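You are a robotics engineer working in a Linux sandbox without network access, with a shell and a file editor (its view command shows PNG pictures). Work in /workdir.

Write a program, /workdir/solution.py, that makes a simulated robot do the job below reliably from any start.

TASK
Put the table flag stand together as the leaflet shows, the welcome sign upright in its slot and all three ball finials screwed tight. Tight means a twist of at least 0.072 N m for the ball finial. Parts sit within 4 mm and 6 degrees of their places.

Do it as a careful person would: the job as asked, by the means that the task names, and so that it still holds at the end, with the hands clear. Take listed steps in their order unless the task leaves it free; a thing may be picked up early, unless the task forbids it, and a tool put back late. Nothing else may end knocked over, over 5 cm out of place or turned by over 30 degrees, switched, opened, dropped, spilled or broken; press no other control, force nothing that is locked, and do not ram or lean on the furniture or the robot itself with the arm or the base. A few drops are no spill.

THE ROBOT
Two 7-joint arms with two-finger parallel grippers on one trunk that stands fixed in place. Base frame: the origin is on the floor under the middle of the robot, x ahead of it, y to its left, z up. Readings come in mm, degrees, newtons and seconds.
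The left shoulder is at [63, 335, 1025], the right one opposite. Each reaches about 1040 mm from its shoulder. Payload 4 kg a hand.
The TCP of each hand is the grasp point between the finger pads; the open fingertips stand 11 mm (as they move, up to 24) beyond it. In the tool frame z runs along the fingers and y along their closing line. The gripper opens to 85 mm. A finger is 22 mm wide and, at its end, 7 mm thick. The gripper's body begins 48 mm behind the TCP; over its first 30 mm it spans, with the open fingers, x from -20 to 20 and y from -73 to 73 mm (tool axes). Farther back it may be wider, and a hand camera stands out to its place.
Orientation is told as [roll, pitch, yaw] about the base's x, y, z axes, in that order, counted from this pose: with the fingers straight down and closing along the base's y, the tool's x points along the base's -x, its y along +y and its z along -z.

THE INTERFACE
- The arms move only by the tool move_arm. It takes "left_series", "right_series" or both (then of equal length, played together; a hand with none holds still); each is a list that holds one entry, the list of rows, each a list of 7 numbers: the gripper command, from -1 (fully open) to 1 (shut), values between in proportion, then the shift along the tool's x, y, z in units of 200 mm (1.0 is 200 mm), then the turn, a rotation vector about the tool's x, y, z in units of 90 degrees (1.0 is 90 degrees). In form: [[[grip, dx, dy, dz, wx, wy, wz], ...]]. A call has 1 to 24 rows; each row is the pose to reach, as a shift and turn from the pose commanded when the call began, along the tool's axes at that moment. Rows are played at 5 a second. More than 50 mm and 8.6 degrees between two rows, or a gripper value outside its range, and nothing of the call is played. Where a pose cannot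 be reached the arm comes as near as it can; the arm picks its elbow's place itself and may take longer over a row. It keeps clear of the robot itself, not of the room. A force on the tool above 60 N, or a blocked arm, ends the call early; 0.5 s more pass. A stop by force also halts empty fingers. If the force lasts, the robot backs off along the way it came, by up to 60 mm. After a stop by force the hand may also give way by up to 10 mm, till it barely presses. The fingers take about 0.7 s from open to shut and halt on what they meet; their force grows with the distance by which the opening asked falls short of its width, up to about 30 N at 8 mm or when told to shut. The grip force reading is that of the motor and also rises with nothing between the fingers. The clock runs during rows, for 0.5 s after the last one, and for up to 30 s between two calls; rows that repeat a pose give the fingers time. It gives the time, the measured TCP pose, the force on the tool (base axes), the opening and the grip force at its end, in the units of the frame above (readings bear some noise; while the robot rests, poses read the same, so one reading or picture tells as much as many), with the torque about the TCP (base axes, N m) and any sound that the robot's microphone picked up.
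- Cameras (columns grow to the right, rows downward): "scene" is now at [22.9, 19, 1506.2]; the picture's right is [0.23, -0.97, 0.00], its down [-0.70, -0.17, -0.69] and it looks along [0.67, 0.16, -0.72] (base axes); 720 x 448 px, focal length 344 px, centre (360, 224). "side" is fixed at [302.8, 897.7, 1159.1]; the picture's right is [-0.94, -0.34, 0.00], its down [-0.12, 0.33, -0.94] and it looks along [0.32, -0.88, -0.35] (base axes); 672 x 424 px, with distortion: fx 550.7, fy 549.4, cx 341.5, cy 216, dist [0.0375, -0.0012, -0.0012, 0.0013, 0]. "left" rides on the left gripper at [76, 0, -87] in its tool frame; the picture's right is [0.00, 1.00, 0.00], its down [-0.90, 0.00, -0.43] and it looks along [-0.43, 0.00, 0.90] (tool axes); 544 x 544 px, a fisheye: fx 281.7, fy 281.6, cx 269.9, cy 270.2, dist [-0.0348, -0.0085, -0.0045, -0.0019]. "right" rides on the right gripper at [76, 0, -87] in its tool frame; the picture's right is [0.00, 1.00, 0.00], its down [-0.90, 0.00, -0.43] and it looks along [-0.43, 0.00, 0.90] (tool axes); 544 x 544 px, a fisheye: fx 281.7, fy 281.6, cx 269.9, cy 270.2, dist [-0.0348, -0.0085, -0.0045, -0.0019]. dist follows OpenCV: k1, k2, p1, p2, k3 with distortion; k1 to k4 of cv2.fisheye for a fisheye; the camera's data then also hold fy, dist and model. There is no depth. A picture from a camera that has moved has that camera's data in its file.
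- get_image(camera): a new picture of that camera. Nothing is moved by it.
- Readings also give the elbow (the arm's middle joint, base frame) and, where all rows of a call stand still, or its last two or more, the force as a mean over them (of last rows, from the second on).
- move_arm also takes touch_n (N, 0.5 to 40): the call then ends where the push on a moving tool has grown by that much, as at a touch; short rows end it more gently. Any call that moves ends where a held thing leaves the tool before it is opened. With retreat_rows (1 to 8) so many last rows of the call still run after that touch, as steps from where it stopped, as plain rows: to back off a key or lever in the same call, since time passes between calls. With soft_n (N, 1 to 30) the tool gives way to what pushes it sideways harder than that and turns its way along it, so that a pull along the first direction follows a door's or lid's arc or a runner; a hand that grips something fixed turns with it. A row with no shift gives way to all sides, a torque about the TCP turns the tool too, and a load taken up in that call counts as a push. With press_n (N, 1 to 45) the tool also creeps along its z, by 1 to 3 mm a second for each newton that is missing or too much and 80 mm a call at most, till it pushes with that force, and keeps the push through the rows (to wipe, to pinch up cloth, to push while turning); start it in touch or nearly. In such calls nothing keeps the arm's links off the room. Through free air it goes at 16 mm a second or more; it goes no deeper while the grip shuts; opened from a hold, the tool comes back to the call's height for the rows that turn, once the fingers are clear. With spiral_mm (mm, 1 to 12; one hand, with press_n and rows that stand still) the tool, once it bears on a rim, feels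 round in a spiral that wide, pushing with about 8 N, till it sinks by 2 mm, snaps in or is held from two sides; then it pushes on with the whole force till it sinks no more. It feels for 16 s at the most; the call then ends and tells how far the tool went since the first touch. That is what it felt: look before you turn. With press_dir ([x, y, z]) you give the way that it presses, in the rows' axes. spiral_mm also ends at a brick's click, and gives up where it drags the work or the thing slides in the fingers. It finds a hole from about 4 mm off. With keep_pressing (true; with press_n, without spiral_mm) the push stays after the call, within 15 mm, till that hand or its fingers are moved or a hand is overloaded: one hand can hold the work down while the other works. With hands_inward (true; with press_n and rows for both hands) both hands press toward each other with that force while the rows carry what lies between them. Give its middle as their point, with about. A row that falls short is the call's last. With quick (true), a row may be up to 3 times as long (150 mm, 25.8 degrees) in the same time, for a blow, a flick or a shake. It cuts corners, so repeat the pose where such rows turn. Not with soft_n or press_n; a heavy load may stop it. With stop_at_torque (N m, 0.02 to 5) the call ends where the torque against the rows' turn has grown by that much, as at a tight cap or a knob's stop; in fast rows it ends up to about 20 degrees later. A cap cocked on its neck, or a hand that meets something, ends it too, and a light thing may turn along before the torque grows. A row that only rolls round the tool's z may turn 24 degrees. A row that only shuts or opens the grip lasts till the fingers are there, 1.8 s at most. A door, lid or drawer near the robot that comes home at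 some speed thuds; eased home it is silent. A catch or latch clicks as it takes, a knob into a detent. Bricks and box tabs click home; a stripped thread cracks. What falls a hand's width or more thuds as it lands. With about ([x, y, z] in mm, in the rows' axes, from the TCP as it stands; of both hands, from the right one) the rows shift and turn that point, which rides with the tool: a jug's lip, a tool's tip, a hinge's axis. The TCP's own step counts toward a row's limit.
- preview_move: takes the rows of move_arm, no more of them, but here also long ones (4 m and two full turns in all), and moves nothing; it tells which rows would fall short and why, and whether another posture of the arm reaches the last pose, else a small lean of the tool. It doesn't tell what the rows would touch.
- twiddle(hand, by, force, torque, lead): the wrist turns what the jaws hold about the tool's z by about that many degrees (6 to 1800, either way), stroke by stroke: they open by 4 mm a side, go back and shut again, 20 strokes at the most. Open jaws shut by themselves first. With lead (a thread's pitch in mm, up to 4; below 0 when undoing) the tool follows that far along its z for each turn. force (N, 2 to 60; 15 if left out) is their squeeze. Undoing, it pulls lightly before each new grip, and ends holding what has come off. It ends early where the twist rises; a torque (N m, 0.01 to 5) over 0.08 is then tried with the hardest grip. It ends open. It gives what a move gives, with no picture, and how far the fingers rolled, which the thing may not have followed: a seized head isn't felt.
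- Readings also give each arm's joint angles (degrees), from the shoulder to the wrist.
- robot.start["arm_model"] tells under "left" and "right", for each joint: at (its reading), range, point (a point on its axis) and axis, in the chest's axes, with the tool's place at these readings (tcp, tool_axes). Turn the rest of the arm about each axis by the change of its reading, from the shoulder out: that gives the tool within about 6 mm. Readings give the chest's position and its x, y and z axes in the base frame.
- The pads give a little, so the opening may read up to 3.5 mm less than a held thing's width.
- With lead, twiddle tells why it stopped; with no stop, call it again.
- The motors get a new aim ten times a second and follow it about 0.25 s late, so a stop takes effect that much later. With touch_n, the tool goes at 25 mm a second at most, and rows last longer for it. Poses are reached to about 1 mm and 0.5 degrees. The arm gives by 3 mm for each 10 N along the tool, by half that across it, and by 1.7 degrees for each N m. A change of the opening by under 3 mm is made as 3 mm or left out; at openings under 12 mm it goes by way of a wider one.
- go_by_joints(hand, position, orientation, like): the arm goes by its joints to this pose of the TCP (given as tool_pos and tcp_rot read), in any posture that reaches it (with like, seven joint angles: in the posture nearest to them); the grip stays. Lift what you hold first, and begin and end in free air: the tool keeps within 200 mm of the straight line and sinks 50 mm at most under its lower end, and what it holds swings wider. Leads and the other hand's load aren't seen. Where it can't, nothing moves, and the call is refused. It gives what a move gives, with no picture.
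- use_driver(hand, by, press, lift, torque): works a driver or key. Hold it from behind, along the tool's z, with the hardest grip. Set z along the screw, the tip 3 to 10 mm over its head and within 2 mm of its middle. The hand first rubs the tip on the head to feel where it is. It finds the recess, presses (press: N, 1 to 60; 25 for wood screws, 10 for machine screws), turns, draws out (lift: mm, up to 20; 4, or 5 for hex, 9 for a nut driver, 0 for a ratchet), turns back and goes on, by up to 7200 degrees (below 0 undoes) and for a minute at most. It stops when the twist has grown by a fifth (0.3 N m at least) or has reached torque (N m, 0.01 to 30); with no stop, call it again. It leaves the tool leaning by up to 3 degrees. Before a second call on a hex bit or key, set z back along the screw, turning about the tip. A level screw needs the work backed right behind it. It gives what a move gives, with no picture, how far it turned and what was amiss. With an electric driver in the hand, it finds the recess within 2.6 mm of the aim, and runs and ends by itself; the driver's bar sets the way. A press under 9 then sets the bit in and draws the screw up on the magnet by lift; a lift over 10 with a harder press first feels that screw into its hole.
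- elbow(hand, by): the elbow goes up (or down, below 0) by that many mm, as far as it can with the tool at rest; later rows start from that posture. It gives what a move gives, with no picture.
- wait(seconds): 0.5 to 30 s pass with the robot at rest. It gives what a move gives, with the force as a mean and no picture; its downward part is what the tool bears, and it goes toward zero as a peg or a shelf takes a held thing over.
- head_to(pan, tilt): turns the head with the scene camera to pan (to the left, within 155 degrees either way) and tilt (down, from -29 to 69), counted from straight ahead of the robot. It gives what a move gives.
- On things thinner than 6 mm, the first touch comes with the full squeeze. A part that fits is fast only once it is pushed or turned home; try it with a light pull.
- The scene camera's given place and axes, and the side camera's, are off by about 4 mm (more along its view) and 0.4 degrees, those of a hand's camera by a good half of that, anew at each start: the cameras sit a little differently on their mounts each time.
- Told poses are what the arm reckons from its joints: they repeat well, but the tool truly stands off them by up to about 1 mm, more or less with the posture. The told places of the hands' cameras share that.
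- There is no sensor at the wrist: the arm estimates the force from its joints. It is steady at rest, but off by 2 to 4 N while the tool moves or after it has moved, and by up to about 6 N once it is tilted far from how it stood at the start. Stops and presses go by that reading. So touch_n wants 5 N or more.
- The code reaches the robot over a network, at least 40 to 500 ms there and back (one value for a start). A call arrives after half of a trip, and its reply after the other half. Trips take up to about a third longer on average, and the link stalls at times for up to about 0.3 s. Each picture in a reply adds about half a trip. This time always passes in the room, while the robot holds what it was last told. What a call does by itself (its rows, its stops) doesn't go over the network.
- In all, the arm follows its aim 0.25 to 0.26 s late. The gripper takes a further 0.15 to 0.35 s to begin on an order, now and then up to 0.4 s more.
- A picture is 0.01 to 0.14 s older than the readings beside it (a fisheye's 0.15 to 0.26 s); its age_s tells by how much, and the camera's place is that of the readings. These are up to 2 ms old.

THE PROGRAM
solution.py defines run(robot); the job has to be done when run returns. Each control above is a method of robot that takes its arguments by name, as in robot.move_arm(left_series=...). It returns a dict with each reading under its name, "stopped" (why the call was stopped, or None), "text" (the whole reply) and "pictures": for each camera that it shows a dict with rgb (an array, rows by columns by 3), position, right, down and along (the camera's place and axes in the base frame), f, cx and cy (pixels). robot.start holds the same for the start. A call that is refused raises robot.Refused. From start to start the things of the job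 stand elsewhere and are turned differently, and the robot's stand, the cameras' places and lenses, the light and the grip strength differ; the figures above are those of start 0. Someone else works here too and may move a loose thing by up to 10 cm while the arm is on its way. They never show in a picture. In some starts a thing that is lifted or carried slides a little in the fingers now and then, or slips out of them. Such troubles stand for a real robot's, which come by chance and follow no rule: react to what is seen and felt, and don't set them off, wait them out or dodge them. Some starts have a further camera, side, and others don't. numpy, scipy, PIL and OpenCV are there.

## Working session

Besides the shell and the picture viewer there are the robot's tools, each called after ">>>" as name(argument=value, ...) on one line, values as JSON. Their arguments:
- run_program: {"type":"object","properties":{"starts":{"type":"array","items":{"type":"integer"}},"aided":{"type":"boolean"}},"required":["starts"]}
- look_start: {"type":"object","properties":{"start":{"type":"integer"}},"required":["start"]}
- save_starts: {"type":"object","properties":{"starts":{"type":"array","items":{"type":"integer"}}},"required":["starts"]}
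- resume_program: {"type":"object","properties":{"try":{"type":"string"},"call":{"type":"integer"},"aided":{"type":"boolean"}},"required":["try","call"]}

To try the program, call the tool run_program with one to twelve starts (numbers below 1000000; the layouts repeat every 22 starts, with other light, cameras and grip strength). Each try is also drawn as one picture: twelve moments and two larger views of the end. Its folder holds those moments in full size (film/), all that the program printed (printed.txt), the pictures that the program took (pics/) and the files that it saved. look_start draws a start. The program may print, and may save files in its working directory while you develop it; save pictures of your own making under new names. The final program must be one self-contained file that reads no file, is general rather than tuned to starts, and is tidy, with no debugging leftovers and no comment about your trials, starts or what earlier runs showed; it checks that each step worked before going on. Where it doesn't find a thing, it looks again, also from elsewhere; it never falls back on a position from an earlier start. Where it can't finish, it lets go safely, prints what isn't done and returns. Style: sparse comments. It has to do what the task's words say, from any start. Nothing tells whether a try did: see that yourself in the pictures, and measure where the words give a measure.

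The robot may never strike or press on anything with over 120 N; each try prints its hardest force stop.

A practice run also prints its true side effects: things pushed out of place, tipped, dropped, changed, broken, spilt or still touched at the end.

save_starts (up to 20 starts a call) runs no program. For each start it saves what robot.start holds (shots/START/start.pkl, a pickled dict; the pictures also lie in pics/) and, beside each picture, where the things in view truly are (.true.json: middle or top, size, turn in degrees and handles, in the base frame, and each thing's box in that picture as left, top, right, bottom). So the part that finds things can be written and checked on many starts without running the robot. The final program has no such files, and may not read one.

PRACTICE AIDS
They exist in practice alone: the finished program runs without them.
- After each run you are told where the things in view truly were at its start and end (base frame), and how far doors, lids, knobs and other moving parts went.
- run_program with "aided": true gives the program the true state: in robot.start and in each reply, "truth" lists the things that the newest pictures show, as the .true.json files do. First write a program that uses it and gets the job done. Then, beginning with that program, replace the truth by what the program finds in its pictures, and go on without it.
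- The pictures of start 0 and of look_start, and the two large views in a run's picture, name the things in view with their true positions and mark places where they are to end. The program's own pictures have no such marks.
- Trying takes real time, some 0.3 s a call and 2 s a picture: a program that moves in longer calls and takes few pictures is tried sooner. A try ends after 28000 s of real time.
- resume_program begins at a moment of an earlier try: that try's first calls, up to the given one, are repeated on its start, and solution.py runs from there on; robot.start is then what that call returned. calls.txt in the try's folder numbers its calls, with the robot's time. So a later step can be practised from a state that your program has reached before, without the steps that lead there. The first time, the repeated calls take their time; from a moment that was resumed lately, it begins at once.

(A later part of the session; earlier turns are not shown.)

```bash
cd /workdir/dev; cat d_motion.py e_scene.py
```

```text
# ------------------------------------------------------------------ motion

class Trouble(Exception):
    pass


class Arm:
    def __init__(self, rig, side):
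        self.rig, self.side = rig, side
        self.out = 1 if side == "left" else -1
        self.chain = Chain(rig.now["arm_model"][side], vec(*rig.now["chest position"]))
        self.grip = grip_for(self.opening)
        self.load = self.grasps = self.way_out = None

    @property
    def T(self):
        R = Rotation.from_euler("xyz", self.rig.now[self.side + "_tcp_rot"], degrees=True)
        return pose(self.rig.now[self.side + "_tool_pos"], R.as_matrix() @ DOWN)

    @property
    def q(self):
        return vec(*self.rig.now[self.side + "_joint angles"])

    @property
    def opening(self):
        return max(0.0, self.rig.now[self.side + "_opening"])

    @property
    def other(self):
        return self.rig.arms[self.side == "left"]

    def boxes(self, T=None, q=None, opening=None):
        """The hand's and the links' boxes, as they stand or at another posture."""
        T, q = (self.T, self.q) if T is None else (T, q)
        joints = self.chain.forward(q[None])[2][0, 1::2]
        links = [placed(pose(a, frame(b - a, Z + 0.01)), box((-48, 48), (-48, 48), (-45, norm(b - a) + 45)))
                 for a, b in zip(joints, joints[1:])]
        return np.concatenate([placed(T, hand_boxes(self.opening if opening is None else opening)), *links])

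    def link_room(self, q, boxes):
        shoulder, elbow, wrist = self.chain.forward(q)[2][:, 1::2, None].transpose(1, 0, 2, 3)
        t = np.linspace(0, 1, 7)[:, None]
        P = np.concatenate([elbow + 0.6 * t * (shoulder - elbow), elbow + t * (wrist - elbow)], 1)
        return clearance(np.pad(P, ((0, 0), (0, 0), (0, 1)), constant_values=52), boxes)

    def poses(self, q):
        p, R = self.chain.forward(q)[:2]
        T = np.tile(np.eye(4), (len(q), 1, 1))
        T[:, :3, :3], T[:, :3, 3] = R, p
        return T

    def strain(self, T):
        """A cost for how far the arm must stretch to each pose; infinite out of its reach."""
        d = np.linalg.norm(backed(T, self.chain.hand)[..., :3, 3] - self.chain.shoulder, axis=-1)
        spare = self.chain.upper + self.chain.fore - 13 - d
        return np.where((d > 360) & (spare > 0), np.maximum(0, 1.5 - spare / 20), np.inf)

    def postures(self, path, boxes):
        """Postures at the path's first pose from which the rest can be followed, best first."""
        start = q = self.chain.postures(path[0])
        margin, room = np.full(len(q), 180.0), np.full(len(q), 180.0)
        for T in path:
            if not len(q):
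                break
            q, err = self.chain.refine(q, T, 5)
            margin = np.minimum(margin, self.chain.margin(q))
            room = np.minimum(room, self.link_room(q, boxes))
            good = (err < 1) & (margin > 7) & (room > 8)
            start, q, margin, room = start[good], q[good], margin[good], room[good]
        if not len(q):
            return start
        elbow = self.chain.forward(start)[2][:, 3]
        cost = (0.1 * np.abs(start - self.q).sum(1) + 3 * np.maximum(0, 30 - margin) - room
                - 0.08 * elbow[:, 2] + 0.2 * np.maximum(0, 230 - self.out * elbow[:, 1]))
        return start[np.argsort(cost)]

    def route(self, goal, boxes, rng):
        """Joint waypoints to goal: the straight way, or one bowed upward and back."""
        load = placed(inv(self.T), self.load.boxes) if self.load else NOTHING
        spheres = np.vstack([hand_beads(self.opening), beads(load)])

        def room(q):
            T = self.poses(q)
            least = np.minimum(clearance(carried(T, spheres), boxes), self.link_room(q, boxes))
            over_table = np.minimum(T[:, 0, 3] - AREA[0, 0], self.rig.span[1] - T[:, 1, 3]) - 40
            return np.minimum(least, over_table) if self.load else least

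        ends = room(np.array([self.q, goal])) - 1.5
        for i in range(70):
            way = [self.q, goal]
            if i:
                first, last = rng.choice([0, 0, 0.15, 0.3], 2)
                q = self.q + vec(first, 0.5, 1 - last)[:, None] * (goal - self.q)
                bow = rng.uniform((-1, -0.5, 0.3), (0.4, 0.5, 1)) * min(40 + 12 * i, 260) + rng.normal(0, i, (3, 3))
                back = rng.uniform(40, 130, (3, 1)) * (rng.random((3, 1)) < vec(0.4, 0, 0.4)[:, None])
                T = shifted(backed(self.poses(q), back), np.where(back, 0.2, 1) * bow)
                q[1] += rng.normal(0, np.clip(i - 15, 0, 30), 7)
                q = np.clip(self.chain.refine(q, T, 4)[0], self.chain.low + 5, self.chain.high - 5)
                way = [self.q, *q, goal]
            q = np.vstack([np.linspace(a, b, int(np.abs(b - a).max() / 2) + 3) for a, b in zip(way, way[1:])])
            tcp = self.chain.forward(q)[0]
            need = np.minimum.reduce([np.full(len(q), 18.0)] + [
                end + 0.12 * np.linalg.norm(tcp - at, axis=1) for end, at in zip(ends, tcp[[0, -1]])])
            if (room(q[::4]) >= need[::4]).all() and (room(q) >= need).all():
                return way
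        return None

    def travel(self, postures, boxes):
        rng = np.random.default_rng(len(postures))
        for goal in postures[:4]:
            way = self.route(goal, boxes, rng)
            try:
                if way:
                    for a, b in zip(way, way[1:]):
                        self.by_joints(a, b)
                    return True
            except self.rig.robot.Refused:
                continue
        return False

    def by_joints(self, a, b):
        """Goes from posture a to b, in halves where the way is curved or is refused."""
        poses, span = self.poses(np.linspace(a, b, 9)), np.abs(b - a).max()
        tcp, T = poses[:, :3, 3], poses[-1]
        if (np.linalg.norm(tcp - np.linspace(tcp[0], tcp[-1], 9), axis=1).max() < 110
                and tcp[:, 2].min() > tcp[[0, -1], 2].min() - 25):
            angles = Rotation.from_matrix(T[:3, :3] @ DOWN).as_euler("xyz", degrees=True)
            try:
                self.rig.call("go_by_joints", hand=self.side, position=T[:3, 3].tolist(),
                              orientation=angles.tolist(), like=b.tolist())
                return
            except self.rig.robot.Refused:
                if span < 20 and not self.rig.daring:
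                    raise
                if span < 20:
                    if self.feel(T, 12) > 3:
                        raise Trouble(f"something is in the {self.side} arm's way")
                    return
        self.by_joints(a, (a + b) / 2)
        self.by_joints((a + b) / 2, b)

    def play(self, steps, **options):
        """One call through (pose, grip) steps, counted from where the tool stands; True at a touch."""
        back = inv(self.T)
        rows = [[float(v) for v in (grip, *(back @ T)[:3, 3] / 200, *rotvec((back @ T)[:3, :3]) / 90)]
                for T, grip in steps]
        self.grip = steps[-1][1]
        stopped = self.rig.call("move_arm", **{self.side + "_series": [rows]}, **options)["stopped"]
        if not (stopped or "press_n" in options) and max(gap(self.T, steps[-1][0])) > 8:
            raise Trouble(f"the {self.side} arm fell short")
        return bool(stopped)

    def follow(self, T, step=20.0, **options):
        A = self.T
        shift, turn = gap(A, T)
        n = int(max(shift / step, turn / 6)) + 1
        steps = [(blend(A, T, (i + 1) / n), self.grip) for i in range(n)]
        return any(self.play(steps[i:i + 24], **options) for i in range(0, n, 24))

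    def feel(self, T, force=6.0):
        """Moves toward T until something is in the way, and gives the millimetres left."""
        start, left = self.T, np.inf
        while self.follow(T, 4, touch_n=force):
            left, before = gap(self.T, T)[0], left
            if left < 2.5 or left > before - 1.5:
                return left
            self.follow(shifted(self.T, 2.5 * unit(start[:3, 3] - T[:3, 3])))
        return 0.0

    def spiral(self, direction):
        """Presses along direction and feels round for the hole."""
        self.follow(shifted(self.T, -2.5 * direction))
        self.play([(self.T, self.grip)] * 3, press_n=8, spiral_mm=3, press_dir=(direction @ self.T[:3, :3]).tolist())

    def open_to(self, opening):
        if abs(grip_for(opening) - self.grip) > 0.01:
            self.play([(self.T, grip_for(opening))])


def grip_for(opening):
    return float(np.clip(1 - 2 * opening / 85, -1, 1))


class Rig:
    def __init__(self, robot):
        self.robot, self.now = robot, dict(robot.start)
        self.daring = 0.0
        self.span = vec(0, 0)  # the stretch of y where things have been seen, so that there is table
        self.arms = [Arm(self, side) for side in HANDS]

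    def call(self, name, **arguments):
        reply = getattr(self.robot, name)(**arguments)
        self.now.update(reply)
        stopped = reply.get("stopped")
        if stopped and (not {"touch_n", "spiral_mm"} & set(arguments) or "left the tool" in stopped):
            raise Trouble(stopped)
        return reply


# ----------------------------------------------------------------- looking

LENS, SIGHT = vec(76, 0, -87), unit(vec(-0.43, 0, 0.903))
PAST_FINGERS = [rot(Y, 14) @ SIGHT, rot(Y, 34) @ SIGHT]
NARROW = 20.0
VIEWS = np.array([pose(R=tool_down(way + camera, lean, way)) for way in range(0, 360, 30)
                  for lean in (0, 15, 30, 45, 60, 74, 87) for camera in range(0, 360 if lean else 1, 90)])
TABLETOP = box((AREA[0, 0], 1500), (-1500, 700), (TABLE - 40, TABLE - 1))
SURROUNDS = np.array([box((-200, 110), (-250, 250), (0, 1560)), box((AREA[1, 0], 1500), (-1500, 700), (TABLE, 1100)),
                      box((AREA[0, 0], 1500), (-1500, AREA[0, 1] - 20), (TABLE, TABLE + 50))])
UNSEEN = np.array([box(*AREA.T, (TABLE, 925)), box((860, 1000), AREA[:, 1], (TABLE, 1020))])


def aimed(T, target, sight):
    """The poses T, shifted so that target lies at sight from the hand camera."""
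    return shifted(T, target - T[..., :3, :3] @ (LENS + sight) - T[..., :3, 3])


class Scene(Rig):
    """What is known of the things on the table, and the looks that keep it true."""

    def __init__(self, robot):
        super().__init__(robot)
        self.rng = np.random.default_rng(0)
        self.cameras = {}
        self.leaflet, self.base, self.sign = Part("leaflet", LEAFLET), Part("base", BASE), Part("welcome sign", SIGN)
        self.masts = [Part("tall mast", TALL_MAST), Part("short mast", SHORT_MAST), Part("short mast", SHORT_MAST)]
        self.flags = [Part("pink flag", PINK_FLAG), Part("red flag", RED_FLAG), Part("white flag", WHITE_FLAG)]
        self.finials = [Part("ball finial", FINIAL) for _ in range(3)]
        self.holders = [Part("sign holder", SIGN_HOLDER), Part("mast holder", MAST_HOLDER),
                        Part("flag holder", FLAG_HOLDER)]
        self.pieces = [self.sign, *self.masts, *self.flags, *self.finials]
        self.parts = [self.leaflet, self.base, *self.pieces, *self.holders]

    def scenery(self, *ignored):
        return np.concatenate([NOTHING] + [part.boxes for part in self.parts if part not in ignored])

    def obstacles(self, arm, *ignored):
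        unseen = NOTHING if self.cameras and self.base.local is not None else UNSEEN
        return np.concatenate([[TABLETOP], SURROUNDS, unseen, self.scenery(arm.load, *ignored), arm.other.boxes()])

    def ranked(self, costs, count):
        """Indices of the cheapest choices, shuffled a little once a step has failed."""
        order = np.argsort(costs + self.daring * self.rng.normal(size=len(costs)))[:count]
        return order[np.isfinite(costs[order])]

    def reach(self, arm, path):
        """Brings the arm to the path's first pose, in a posture that can follow the rest."""
        boxes = self.obstacles(arm)
        return arm.travel(arm.postures(path, boxes), boxes)

    def rest(self, arm):
        spot = (560, min(arm.out * 330, self.span[1] - 70), 1020) if arm.load else (430, arm.out * 450, 1050)
        rests = [pose(spot, tool_down(way, 10)) for way in (0, -60 * arm.out, 60 * arm.out)]
        return any(max(gap(arm.T, T)) < 10 for T in rests) or any(self.reach(arm, [T]) for T in rests)

    def park(self, arm):
        if not (self.rest(arm) or self.rest(arm.other) and self.rest(arm)):
            raise Trouble(f"the {arm.side} arm finds no way back")

    def snap(self, arm):
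        self.call("wait", seconds=0.5)
        data = self.robot.get_image(camera=arm.side)["pictures"][arm.side]
        picture = Picture(data, arm.T, np.concatenate([arm.boxes(), arm.other.boxes()]))
        if arm in self.cameras:
            picture.develop(*self.cameras[arm])
        return picture

    def snaps(self, arm):
        return [self.snap(arm), self.snap(arm.other)]

    def look(self, arm, points, slope, distance, others=(), ignored=(), keep_clear=NOTHING):
        """A picture of the points, from about that slope and from another side than the others."""
        target = points.mean(0)
        T = np.concatenate([aimed(VIEWS, target, k * distance * sight)
                            for k in (1, 1.25, 1.6) for sight in PAST_FINGERS])
        eyes = T[:, :3, 3] + T[:, :3, :3] @ LENS
        way = unit(target - eyes)
        cost = (arm.strain(T) + 3 * np.linalg.norm(eyes - target, axis=1) / distance
                + ((np.degrees(np.arcsin(-way[:, 2])) - slope) / 14) ** 2
                + np.linalg.norm(T[:, :3, :3] - arm.T[:3, :3], axis=(1, 2)) / 3
                + np.maximum(0, arm.out * (arm.other.T[1, 3] - T[:, 1, 3])) / 15)
        for picture in others:
            cost += 6 * (way @ unit(target - picture.eye)) ** 2
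        near = self.ranked(cost, 500)
        boxes = np.concatenate([self.obstacles(arm), keep_clear])
        near = near[clearance(carried(T[near], hand_beads(NARROW)), boxes, 20) > 15][:120]
        screens = np.concatenate([self.scenery(*ignored), arm.other.boxes()])
        brass = self.scenery(*ignored, *(part for part in self.parts if part not in self.masts + self.finials))
        cost = cost[near] + [10 * hidden(eyes[i], points, screens).mean()
                             + 3 * hidden(eyes[i], 3 * points - 2 * eyes[i], brass).mean() for i in near]
        arm.open_to(NARROW)
        for i in near[self.ranked(cost, 25)]:
            if arm.travel(arm.postures([T[i]], boxes), boxes):
                return [self.snap(arm)]
        return []

    def close_ups(self, part, slopes=(70, 45)):
        riders = self.guests(part)
        points = np.vstack([apply(part.T, part.shape.probes[0][1])] + [rider.middle for rider in riders])
        distance = 140 + 0.5 * np.ptp(part.shape.corners, axis=0).max()
        pictures = []
        for arm in self.arms[::1 if part.middle[1] > 0 else -1]:
            if not arm.load and len(pictures) < len(slopes):
                self.park(arm.other)
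                for slope in slopes[len(pictures):]:
                    pictures += self.look(arm, points, slope, distance, pictures, [part, *riders])
        if not pictures:
            raise Trouble(f"there is no view of the {part.name}")
        return pictures

    def guests(self, host):
        return [part for guest in self.pieces if guest.host is host for part in (guest, *self.guests(guest))]

    def absent(self, part, pictures):
        return presence(part, pictures, self.scenery(part)) < 0.25

    def expect(self, parts, pictures):
        for part in parts:
            if self.absent(part, pictures):
                raise Trouble(f"the {part.name} isn't where it was")

    def lose(self, part):
        for lost in [part, *self.guests(part)]:
            lost.host = lost.local = None

    def locate(self, kind, pictures, ignored=(), slack=1.0):
        """Candidate places for loose parts of one kind, as (quality, pose), the best first."""
        shape, screens = kind[0].shape, [self.leaflet, *self.guests(kind[0])]
        colours, ignored = {shape.probes[0][0], shape.solids[0][0]}, [*kind, *ignored]
        decoys = [B for part in self.parts if part not in ignored
                  for B, (colour, _) in zip(part.boxes, part.shape.solids) if colour in colours or part in screens]
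        return search(shape, pictures, self.scenery(*ignored), np.reshape(decoys, (-1, 4, 4)), self.rng, len(kind),
                      slack, [part.T for part in kind if part.local is not None])

    def examine(self, part):
        """Finds a loose part anew from close by; gives the pictures, or none if it isn't to be seen there."""
        for _ in range(3):
            pictures, before = self.close_ups(part), part.middle
            found = [(quality - norm(apply(T, part.shape.middle) - before) / 1000, T)
                     for quality, T in self.locate([part], pictures, slack=1.5) if quality > 0.3]
            if not found:
                break
            part.T = max(found, key=lambda f: f[0])[1]
            self.place_holders()
            if norm(part.middle - before) < 15:
                return pictures
        return []

    def place_holders(self):
        def standing(part):
            return part.local is not None and not part.host and part.T[2, 2] > 0.9

        if standing(self.sign):
            self.holders[0].T = pose((*self.sign.T[:2, 3], TABLE), frame(Z, self.sign.T[:3, 0]))
        if all(map(standing, self.masts)):
            feet = np.array([mast.T[:3, 3] for mast in self.masts])
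            line = np.linalg.svd(feet - feet.mean(0))[2][0]
            self.holders[1].T = pose((*feet.mean(0)[:2], TABLE), frame(Z, line))

    def overview(self):
        pictures, again = [], bool(self.cameras)
        for arm in self.arms:
            if arm.load:
                continue
            self.park(arm.other)
            own, rows = [], (420, 200) if arm.out > 0 else (-240, -20)
            for x, y, R in [(x, y, R) for x, R, order in ((740, tool_down(0, 25), 1), (590, tool_down(0, 25), -1),
                                                          (600, tool_down(180, 12, 0), 1)) for y in rows[::order]]:
                shake = again * self.rng.uniform(-1, 1, 3)
                target = (x, y, TABLE + 10) + shake * (40, 70, 0)
                if self.reach(arm, [aimed(pose(R=rot(Z, 35 * shake[2]) @ R), target, 350 * SIGHT)]):
                    arm.open_to(85)
                    own.append(self.snap(arm))
            if own and arm not in self.cameras:
                wood = np.median(np.vstack([picture.table_tones() for picture in own]), 0)
                for picture in own:
                    picture.develop(wood, np.zeros(3))
                self.cameras[arm] = wood, lens_offset(own, 85)
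                for picture in own:
                    picture.develop(*self.cameras[arm])
            pictures += own
        return pictures

    def survey(self):
        """Looks the table over and finds everything that lies loose on it."""
        pictures, doubtful = self.overview(), []
        loose = [part for part in (self.leaflet, self.base, *self.pieces, self.holders[2]) if not part.host]
        while loose:
            kind = [part for part in loose if part.shape is loose[0].shape]
            found = self.locate(kind, pictures, loose)
            spare = [T for _, T in found[len(kind):]][:2]
            for part, (quality, T) in zip(kind, found + [(0, None)] * len(kind)):
                loose.remove(part)
                if quality < 0.4 and part in self.pieces:
                    doubtful.append((part, [lead for lead in (T, *spare) if lead is not None]))
                if T is not None or part in self.pieces:
                    part.local = T
            self.place_holders()
        for part, leads in doubtful:
            for part.local in leads:
                if self.examine(part):
                    break
            else:
                part.local = None
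        ys = np.append(beads(self.scenery(self.leaflet))[:, 1], self.span)
        self.span = vec(ys.min(), ys.max())

    def find(self, part):
        """Looks closely at a loose part, and after anything near it that seems to have moved."""
        for attempt in range(3):
            pictures = [] if part.local is None else self.examine(part)
            if pictures:
                moved = [other for other in (self.base, *self.pieces) if other is not part and not other.host
                         and other.local is not None and self.absent(other, pictures)]
                if attempt or all(map(self.examine, moved)):
                    return pictures
            self.survey()
        raise Trouble(f"the {part.name} isn't to be found")

    def chain(self, part):
        """The base, and all that stands on it at the part's place."""
        if part is self.base:
            return [part]
        return [self.base, part, *self.guests(part)] if part.host is self.base else self.chain(part.host)

    def prior(self, part):
        """Sets a part of the stand back in its seat, but for its play there, and gives that play."""
        R, p = part.local[:3, :3], part.local[:3, 3]
        if part is self.base:
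            part.local, sigma = pose((*p[:2], TABLE), frame(Z, R[:, 0])), vec(2.5, 2.5, 1.2, 0.25, 0.25, 1.2)
        elif part is self.sign:
            part.local, sigma = pose(SLOT - 8 * Z, frame(Z, X * R[0, 0])), vec(1.5, 0.3, 0.3, 2, 0.3, 0.3)
        elif part in self.masts:
            hole = min(HOLES, key=lambda hole: norm(hole - p))
            R = frame(R[:, 2] * (1, 1, max(1, angle(R[:, 2], Z) / 3)), R[:, 0])
            part.local, sigma = pose(hole - 21 * R[:, 2], R), vec(0.5, 0.5, 0.5, 1.2, 1.2, 0)
        elif part in self.flags:
            part.local = pose((top_of(part.host) - SLEEVE) * Z, frame(Z * R[2, 2], R[:, 0]))
            sigma = vec(0.4, 0.4, 0.3, 0.7, 0.7, 8)
        else:
            top = top_of(part.host) - ENGAGED
            part.local, sigma = pose(np.clip(p[2], top - THREAD, top) * Z), vec(0.2, 0.2, 1.5, 0.5, 0.5, 0)
        return part.T, sigma

    def inspect(self, part, pictures):
        """Fits the stand at the part's place to the pictures."""
        parts = self.chain(part)
        fit(parts, [*map(self.prior, parts)], pictures, self.scenery(*parts))
        for flag in set(parts) & set(self.flags):
            before, flag.T = flag.T, swivelled(flag, pictures, self.scenery(flag))
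            if gap(before, flag.T)[1] > 1:
                fit(parts, [*map(self.prior, parts)], pictures, self.scenery(*parts))

    def review(self):
        """Looks the stand over; what no longer sits on it counts as lost."""
        pictures = self.find(self.base)
        for part in self.guests(self.base):
            if part.host is self.base:
                self.inspect(part, pictures)
            if part.host and self.absent(part, pictures):
                nearer = self.close_ups(part, (45, 25))
                self.inspect(part, nearer)
                if self.absent(part, nearer):
                    self.lose(part)
```

```bash
cd /workdir/dev; cat f_handling.py
```

```text
# ------------------------------------------------------ picking and placing

AWAY, LIFT, HOVER = 45.0, 45.0, 8.0
Plan = namedtuple("Plan", "cost arm grasps T hold seat")


class Goal:
    """The poses (seats) that a part may take on a host, and how deep it goes in at entry."""

    def __init__(self, host, seats, costs=0.0, depth=0.0, entry=()):
        self.host, self.seats, self.depth, self.entry = host, np.array(seats), depth, entry
        self.costs = np.zeros(len(seats)) + costs

    @property
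    def T(self):
        return self.host.T if self.host else np.eye(4)

    @property
    def up(self):
        return self.T[:3, 2]

    def tool(self, part, seat, height=0.0):
        """The tool's pose that holds the part this high over the seat."""
        return shifted(self.T @ seat, height * self.up) @ inv(part.local)

    def offset(self, part):
        """From the nearest seat: how far the part's leading end is aside and above, and its tilt."""
        local = inv(self.T) @ part.T
        seat = self.seats[np.linalg.norm(self.seats[:, :3, :3] - local[:3, :3], axis=(1, 2)).argmin()]
        end = apply(inv(seat), np.mean(self.entry, 0) - self.depth * Z)
        off = apply(local, end) - apply(seat, end)
        return norm(off[:2]), off[2], angle(local[:3, 2], seat[:3, 2])


def crowding(stations, opening, boxes):
    """A cost for how tightly the hand fits through each row of poses; infinite where it doesn't."""
    def room(spheres, obstacles, enough):
        spheres = carried(stations.reshape(-1, 4, 4), spheres)
        return clearance(spheres, obstacles, enough).reshape(stations.shape[:2]).min(1)

    fingers, palm = room(finger_beads(opening), boxes, 5), room(palm_beads(opening), [TABLETOP, *boxes], 16)
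    fits = (fingers > 0.6) & (palm > 4) & (room(finger_beads(opening), [TABLETOP], 1) > 0.3)
    return np.where(fits, (5 - fingers) / 2 + (16 - palm) / 6, np.inf)


def with_retreat(T):
    return np.stack([backed(T, d) for d in np.linspace(0, AWAY, 4)], -3)


def pinched(opening, width):
    return max(width - 4, 0.45) < opening < width + 3.5


def lifted(T):
    return shifted(T, LIFT * Z)


class Handler(Scene):
    def pinches(self, arm, part, grasps, ignored):
        """Tool poses that can take the part where it is, raised off what it rests on, with their holds and costs."""
        boxes = np.concatenate([SURROUNDS, self.scenery(part, *ignored)])
        contact = backed(part.T @ grasps.T, grasps.depth[:, None] - fingertip(grasps.width))[:, :3, 3]
        slew = rot(Z, grasps.slew)
        lies = shifted(np.tile(pose(R=slew) @ part.T, (len(contact), 1, 1)), contact - contact @ slew.T)
        T = lies @ grasps.T
        keep = np.isfinite(arm.strain(shifted(T, 3 * Z))) & (T[:, 2, 2] < 0.05)
        T, lies, cost, depth = T[keep], lies[keep], grasps.cost[keep] + abs(grasps.slew) / 6, grasps.depth[keep]
        up = unit(Z - T[:, 2, 1:2] * T[:, :3, 1])
        bite = -depth * (up * T[:, :3, 2]).sum(1) + 11 * np.abs((up * T[:, :3, 0]).sum(1))
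        fingers = np.vstack([finger_beads(grasps.opening), finger_beads(grasps.width)[-16:]])
        near = [TABLETOP, *(B for B in boxes if clearance(dots(part.middle[None, None]), [B], 100)[0] < 100)]
        tight = np.arange(len(T))
        while len(tight):
            tight = tight[(clearance(carried(T[tight], fingers), near, 1) < 0.8) & (bite[tight] >= grasps.bite)]
            T[tight] = shifted(T[tight], 0.5 * up[tight])
            bite[tight] -= 0.5
        keep = bite >= grasps.bite
        if grasps.slew:
            body = beads(part.shape.boxes)
            keep &= clearance(carried(lies, body), near, 2) > clearance(carried(part.T[None], body), near, 2) - 1.5
            keep &= clearance(carried(np.linalg.inv(T) @ part.T, body), hand_boxes(grasps.opening), 2) > 1.5
        T, lies, cost = T[keep], lies[keep], cost[keep] + 4 * grasps.bite / bite[keep]
        stations = np.concatenate([with_retreat(T), shifted(T, LIFT / 2 * Z)[:, None], lifted(T)[:, None]], 1)
        cost += arm.strain(stations).max(1) + crowding(stations, grasps.opening, boxes)
        order = self.ranked(cost, 200)
        return T[order], np.linalg.inv(lies[order]) @ T[order], cost[order]

    def placings(self, arm, part, holds, costs, opening, goal, ignored=(), stay=0.0):
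        """The best (cost, hold, seat) for the part, held with the tool at one of holds in its frame."""
        seats = goal.T @ goal.seats
        own = clearance(carried(seats, beads(part.shape.boxes)), self.scenery(part, goal.host, *ignored), 4)
        hold, seat = grid(np.arange(len(holds)), np.flatnonzero(own > 0)).T
        T = seats[seat] @ holds[hold]
        rises = [shifted(T, k * (goal.depth + 2 * HOVER) * goal.up)[:, None] for k in (0.3, 0.6, 1)]
        stations = np.concatenate([with_retreat(T), *rises], 1)
        outward = (unit(T[:, :3, 3] - arm.chain.shoulder) * T[:, :3, 2])[:, :2].sum(1)
        cost = (costs[hold] + goal.costs[seat] + (4 - own[seat]) / 2 + arm.strain(stations).max(1) - outward
                + stay * np.linalg.norm(T[:, :3, :3] - arm.T[:3, :3], axis=(1, 2)))
        order = self.ranked(cost, 400)
        boxes = np.concatenate([SURROUNDS, self.scenery(part, *ignored)])
        cost = cost[order] + crowding(stations[order], opening, boxes)
        return [(cost[i], hold[order[i]], seat[order[i]]) for i in self.ranked(cost, 25)]

    def can_follow(self, arm, path):
        return len(arm.postures(path, np.concatenate([[TABLETOP], SURROUNDS, self.scenery(arm.load)]))) > 0

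    def plan(self, part, goal, ignored=()):
        """The best way to take the part to the goal, or None; straight grasps come before slewed ones."""
        for slew in sorted({abs(grasps.slew) for grasps in part.shape.grasps}):
            plans = []
            for arm, grasps in itertools.product(self.arms, part.shape.grasps):
                if abs(grasps.slew) == slew:
                    T, holds, costs = self.pinches(arm, part, grasps, ignored)
                    plans += [Plan(cost, arm, grasps, T[i], holds[i], seat) for cost, i, seat
                              in self.placings(arm, part, holds, costs, grasps.opening, goal, ignored)]
            for i in self.ranked(np.array([plan.cost for plan in plans]), 60):
                _, arm, _, T, hold, seat = plans[i]
                if (self.can_follow(arm, [backed(T, AWAY), T, lifted(T)])
                        and self.can_follow(arm, self.way_in(goal.T @ goal.seats[seat] @ hold, goal))):
                    return plans[i]
        return None

    @staticmethod
    def way_in(T, goal):
        return [shifted(T, (goal.depth + HOVER) * goal.up), T, backed(T, AWAY)]

    def approach(self, arm, path, opening):
        """Goes to the start of a straight way toward a grasp."""
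        arm.open_to(opening)
        if not self.reach(arm, [backed(path[0], AWAY), *path]):
            raise Trouble(f"the {arm.side} arm finds no way there")

    def close_in(self, arm, T, width, shut=0.0):
        arm.follow(backed(T, AWAY))
        arm.way_out = arm.opening
        if arm.feel(T) > 3:
            raise Trouble("something is in the fingers' way")
        arm.open_to(shut)
        if not pinched(arm.opening, width):
            raise Trouble(f"the fingers closed to {arm.opening:.0f} mm")

    def let_go(self, arm):
        """Opens the hand as wide as it came in and draws it back."""
        if arm.way_out is not None:
            arm.open_to(arm.way_out)
            arm.way_out = arm.load = None
            arm.feel(backed(arm.T, AWAY), 12)

    def pick(self, part, plan):
        _, arm, grasps, T, hold, _ = plan
        self.park(arm.other)
        self.approach(arm, [T, lifted(T)], grasps.opening)
        before, contact = part.T, backed(T, -15)[:3, 3]
        pictures, scenery, prior = [self.snap(arm)], self.scenery(part), (pose(contact), vec(2, 2, 0.3, 0.5, 0.5, 3))
        self.expect([part], pictures)
        track([part], [prior], pictures, scenery, part, realigned(part, prior, pictures, scenery, self.rng))
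        change = part.T @ inv(before)
        shift = (apply(change, contact) - contact) * (1, 1, 0)
        if norm(shift) > 7:
            raise Trouble(f"the {part.name} has moved")
        T = shifted(turned(T, rot(Z, rotvec(change[:3, :3])[2]), contact), shift)
        self.close_in(arm, T, grasps.width, grasps.shut)
        part.T = T @ inv(hold)
        part.hand_to(arm)
        arm.load, arm.grasps = part, grasps
        arm.follow(lifted(arm.T), 8)
        pictures = [self.snap(arm)]
        self.fit_load(arm, pictures)
        if self.absent(part, pictures):
            raise Trouble(f"the {part.name} isn't seen in the hand")

    def fit_load(self, arm, pictures, host=None, raised=0.0):
        """Finds how the part sits in the hand, and with it where its host is, which may have been raised."""
        part, parts = arm.load, self.chain(host) if host else []
        if not pinched(arm.opening, arm.grasps.width):
            raise Trouble(f"the {part.name} has left the tool")
        rolls = 8 if part in self.finials else 3
        priors = [*map(self.prior, parts), (backed(arm.T, -15), vec(2, 0.6, 2, rolls, 8, rolls))]
        doubts = (host, shifted(host.T, raised * Z)) if raised else (
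            part, realigned(part, priors[-1], pictures, self.scenery(part), self.rng))
        return track([*parts, part], priors, pictures, self.scenery(*parts, part), *doubts)

    def carry(self, arm, goal, stay=0.0):
        """Brings the held part over one of the goal's seats; gives it, and whether the arm went far."""
        holds = inv(arm.load.local)[None]
        for _, _, seat in self.placings(arm, arm.load, holds, np.zeros(1), arm.way_out, goal, stay=stay):
            path = self.way_in(goal.T @ goal.seats[seat] @ holds[0], goal)
            if max(gap(arm.T, path[0])) < 20:
                arm.follow(path[0], 5)
                return goal.seats[seat], False
            self.park(arm.other)
            if self.reach(arm, path):
                return goal.seats[seat], True
        raise Trouble(f"the {arm.load.name} can't be placed as it is held")

    def spot(self, arm, goal, seat):
        """Pictures of the held part over its seat, for which the other hand goes where it sees most."""
        pictures, part = [self.snap(arm)], arm.load
        points = np.vstack([apply(goal.T, goal.entry) + rise * goal.up for rise in (1.5, 5)])
        blind = hidden(pictures[0].eye, points, np.concatenate([self.scenery(), arm.boxes()])).mean() >= 0.5
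        path = self.way_in(goal.tool(part, seat), goal)
        swept = np.concatenate([placed(T, hand_boxes(arm.way_out)) for T in path])
        slope, ignored = (15, [part, goal.host]) if goal.host in self.masts else (35, [part])
        for _ in range(1 + blind):
            pictures += self.look(arm.other, np.vstack([points, points + 12 * goal.up]), slope, 150,
                                  pictures[int(blind):], ignored, swept)
        return pictures

    def insert(self, arm, goal):
        part = arm.load
        for attempt in range(8):
            seat, far = self.carry(arm, goal, 4.0 * bool(attempt))
            pictures = self.spot(arm, goal, seat) if far or attempt % 3 == 0 else self.snaps(arm)
            seen, matched = self.fit_load(arm, pictures, goal.host)
            self.expect([part, goal.host], pictures)
            if goal.host is self.base and matched[0].sum() < 0.3 * seen[0].sum():
                raise Trouble("the base isn't where it was")
            if max(gap(arm.T, goal.tool(part, seat, goal.depth + HOVER))) > 2.5 + attempt / 3:
                continue
            hover, home = arm.T, False
            try:
                home = self.press_home(arm, goal, seat)
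            finally:
                if not home:
                    arm.feel(shifted(arm.T, (hover - arm.T)[2, 3] * goal.up), 10)
            if home:
                part.host, part.local = goal.host, seat
                self.let_go(arm)
                return self.confirm(part, goal, self.snaps(arm))
        raise Trouble(f"the {part.name} doesn't go in")

    def press_home(self, arm, goal, seat):
        """Lowers the held part into its seat; True if it is seen to be in."""
        part = arm.load

        def height(raised=0.0):
            self.fit_load(arm, self.snaps(arm), goal.host, raised)
            aside, above, tilt = goal.offset(part)
            return above if aside < 5 and tilt < 15 else np.inf

        arm.follow(goal.tool(part, seat, goal.depth + 4), 3)
        if arm.feel(goal.tool(part, seat, -2)) > 6.5:
            arm.spiral(-goal.up)
        above, pressed = height(), arm.T
        if part in self.finials and above > 0.8:
            # A finial that has caught the stud takes the mast along in a light pull.
            arm.follow(shifted(pressed, 3.5 * goal.up), 2)
            caught = height(3) < 2.6
            if caught:
                arm.feel(pressed)
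            return caught
        if 2 < above < goal.depth / 2:
            arm.feel(goal.tool(part, seat, -2), 8)
        return above < goal.depth / 2

    def confirm(self, part, goal, pictures):
        """Checks in the pictures that a placed part sits in its seat."""
        parts = self.chain(part)
        priors = [self.prior(other) for other in parts]
        priors[-1] = part.T, np.maximum(priors[-1][1], (1.5, 1.5, 2, 2, 2, 0))
        track(parts, priors, pictures, self.scenery(*parts))
        aside, above, tilt = goal.offset(part)
        if self.absent(part, pictures) or aside > 4 or above > 4 or tilt > 8:
            raise Trouble(f"the {part.name} isn't seen in its place")

    def free_spots(self, part):
        """Places on the open table for the part, as it lies now but turned any way."""
        ys = np.arange(self.span[0], self.span[1] - 60, 20)
        spots = dots(grid(np.arange(550, 700, 20), ys, (TABLE + 10,)))[:, None]
        room = clearance(spots, self.scenery(part), 110)
        cost = -room / 15 + np.linalg.norm(spots[:, 0, :3] - part.middle, axis=1) / 200
        seats, costs = [], []
        for i in self.ranked(cost, 8):
            for yaw in range(0, 360, 30):
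                R = rot(Z, yaw) @ part.T[:3, :3]
                foot = vec(*(R @ part.shape.middle)[:2], (part.shape.corners @ R[2]).min() - 1.5)
                seats.append(pose(vec(*spots[i, 0, :2], TABLE) - foot, R))
                costs.append(cost[i])
        return np.array(seats), np.array(costs)

    def put_down(self, arm, goal):
        part = arm.load
        arm.feel(goal.tool(part, self.carry(arm, goal)[0]))
        part.hand_to(None)
        self.let_go(arm)

    def set_aside(self, part, goal=None):
        """Moves a loose part to open table; with a goal, to where it can be taken there from."""
        seats, costs = self.free_spots(part)
        here = part.T
        for _ in range(12):
            plan = self.plan(part, Goal(None, seats, costs, 15))
            if not plan:
                break
            part.T = seats[plan.seat]
            useful = not goal or self.plan(part, goal)
            part.T = here
            if useful:
                self.pick(part, plan)
                self.put_down(plan.arm, Goal(None, seats[plan.seat, None], depth=15))
                return True
            costs[plan.seat % 12::12] += 3
        return False

    def fetch(self, part, goal):
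        """Picks the part up so that it can go to the goal, after clearing the way if need be."""
        for _ in range(4):
            self.find(part)
            plan = self.plan(part, goal)
            if plan:
                return self.pick(part, plan)
            ends = part.middle, apply(goal.T, goal.seats[0, :3, 3])
            near = [other for other in self.flags + self.finials if other is not part and not other.host
                    and other.local is not None and min(norm(other.middle - end) for end in ends) < 130]
            hindrances = (other for other in near if self.plan(part, goal, [other]))
            if not (any(self.find(other) and self.set_aside(other) for other in hindrances)
                    or part in self.flags + self.finials and self.set_aside(part, goal)):
                break
        raise Trouble(f"there is no grasp for the {part.name}")
```

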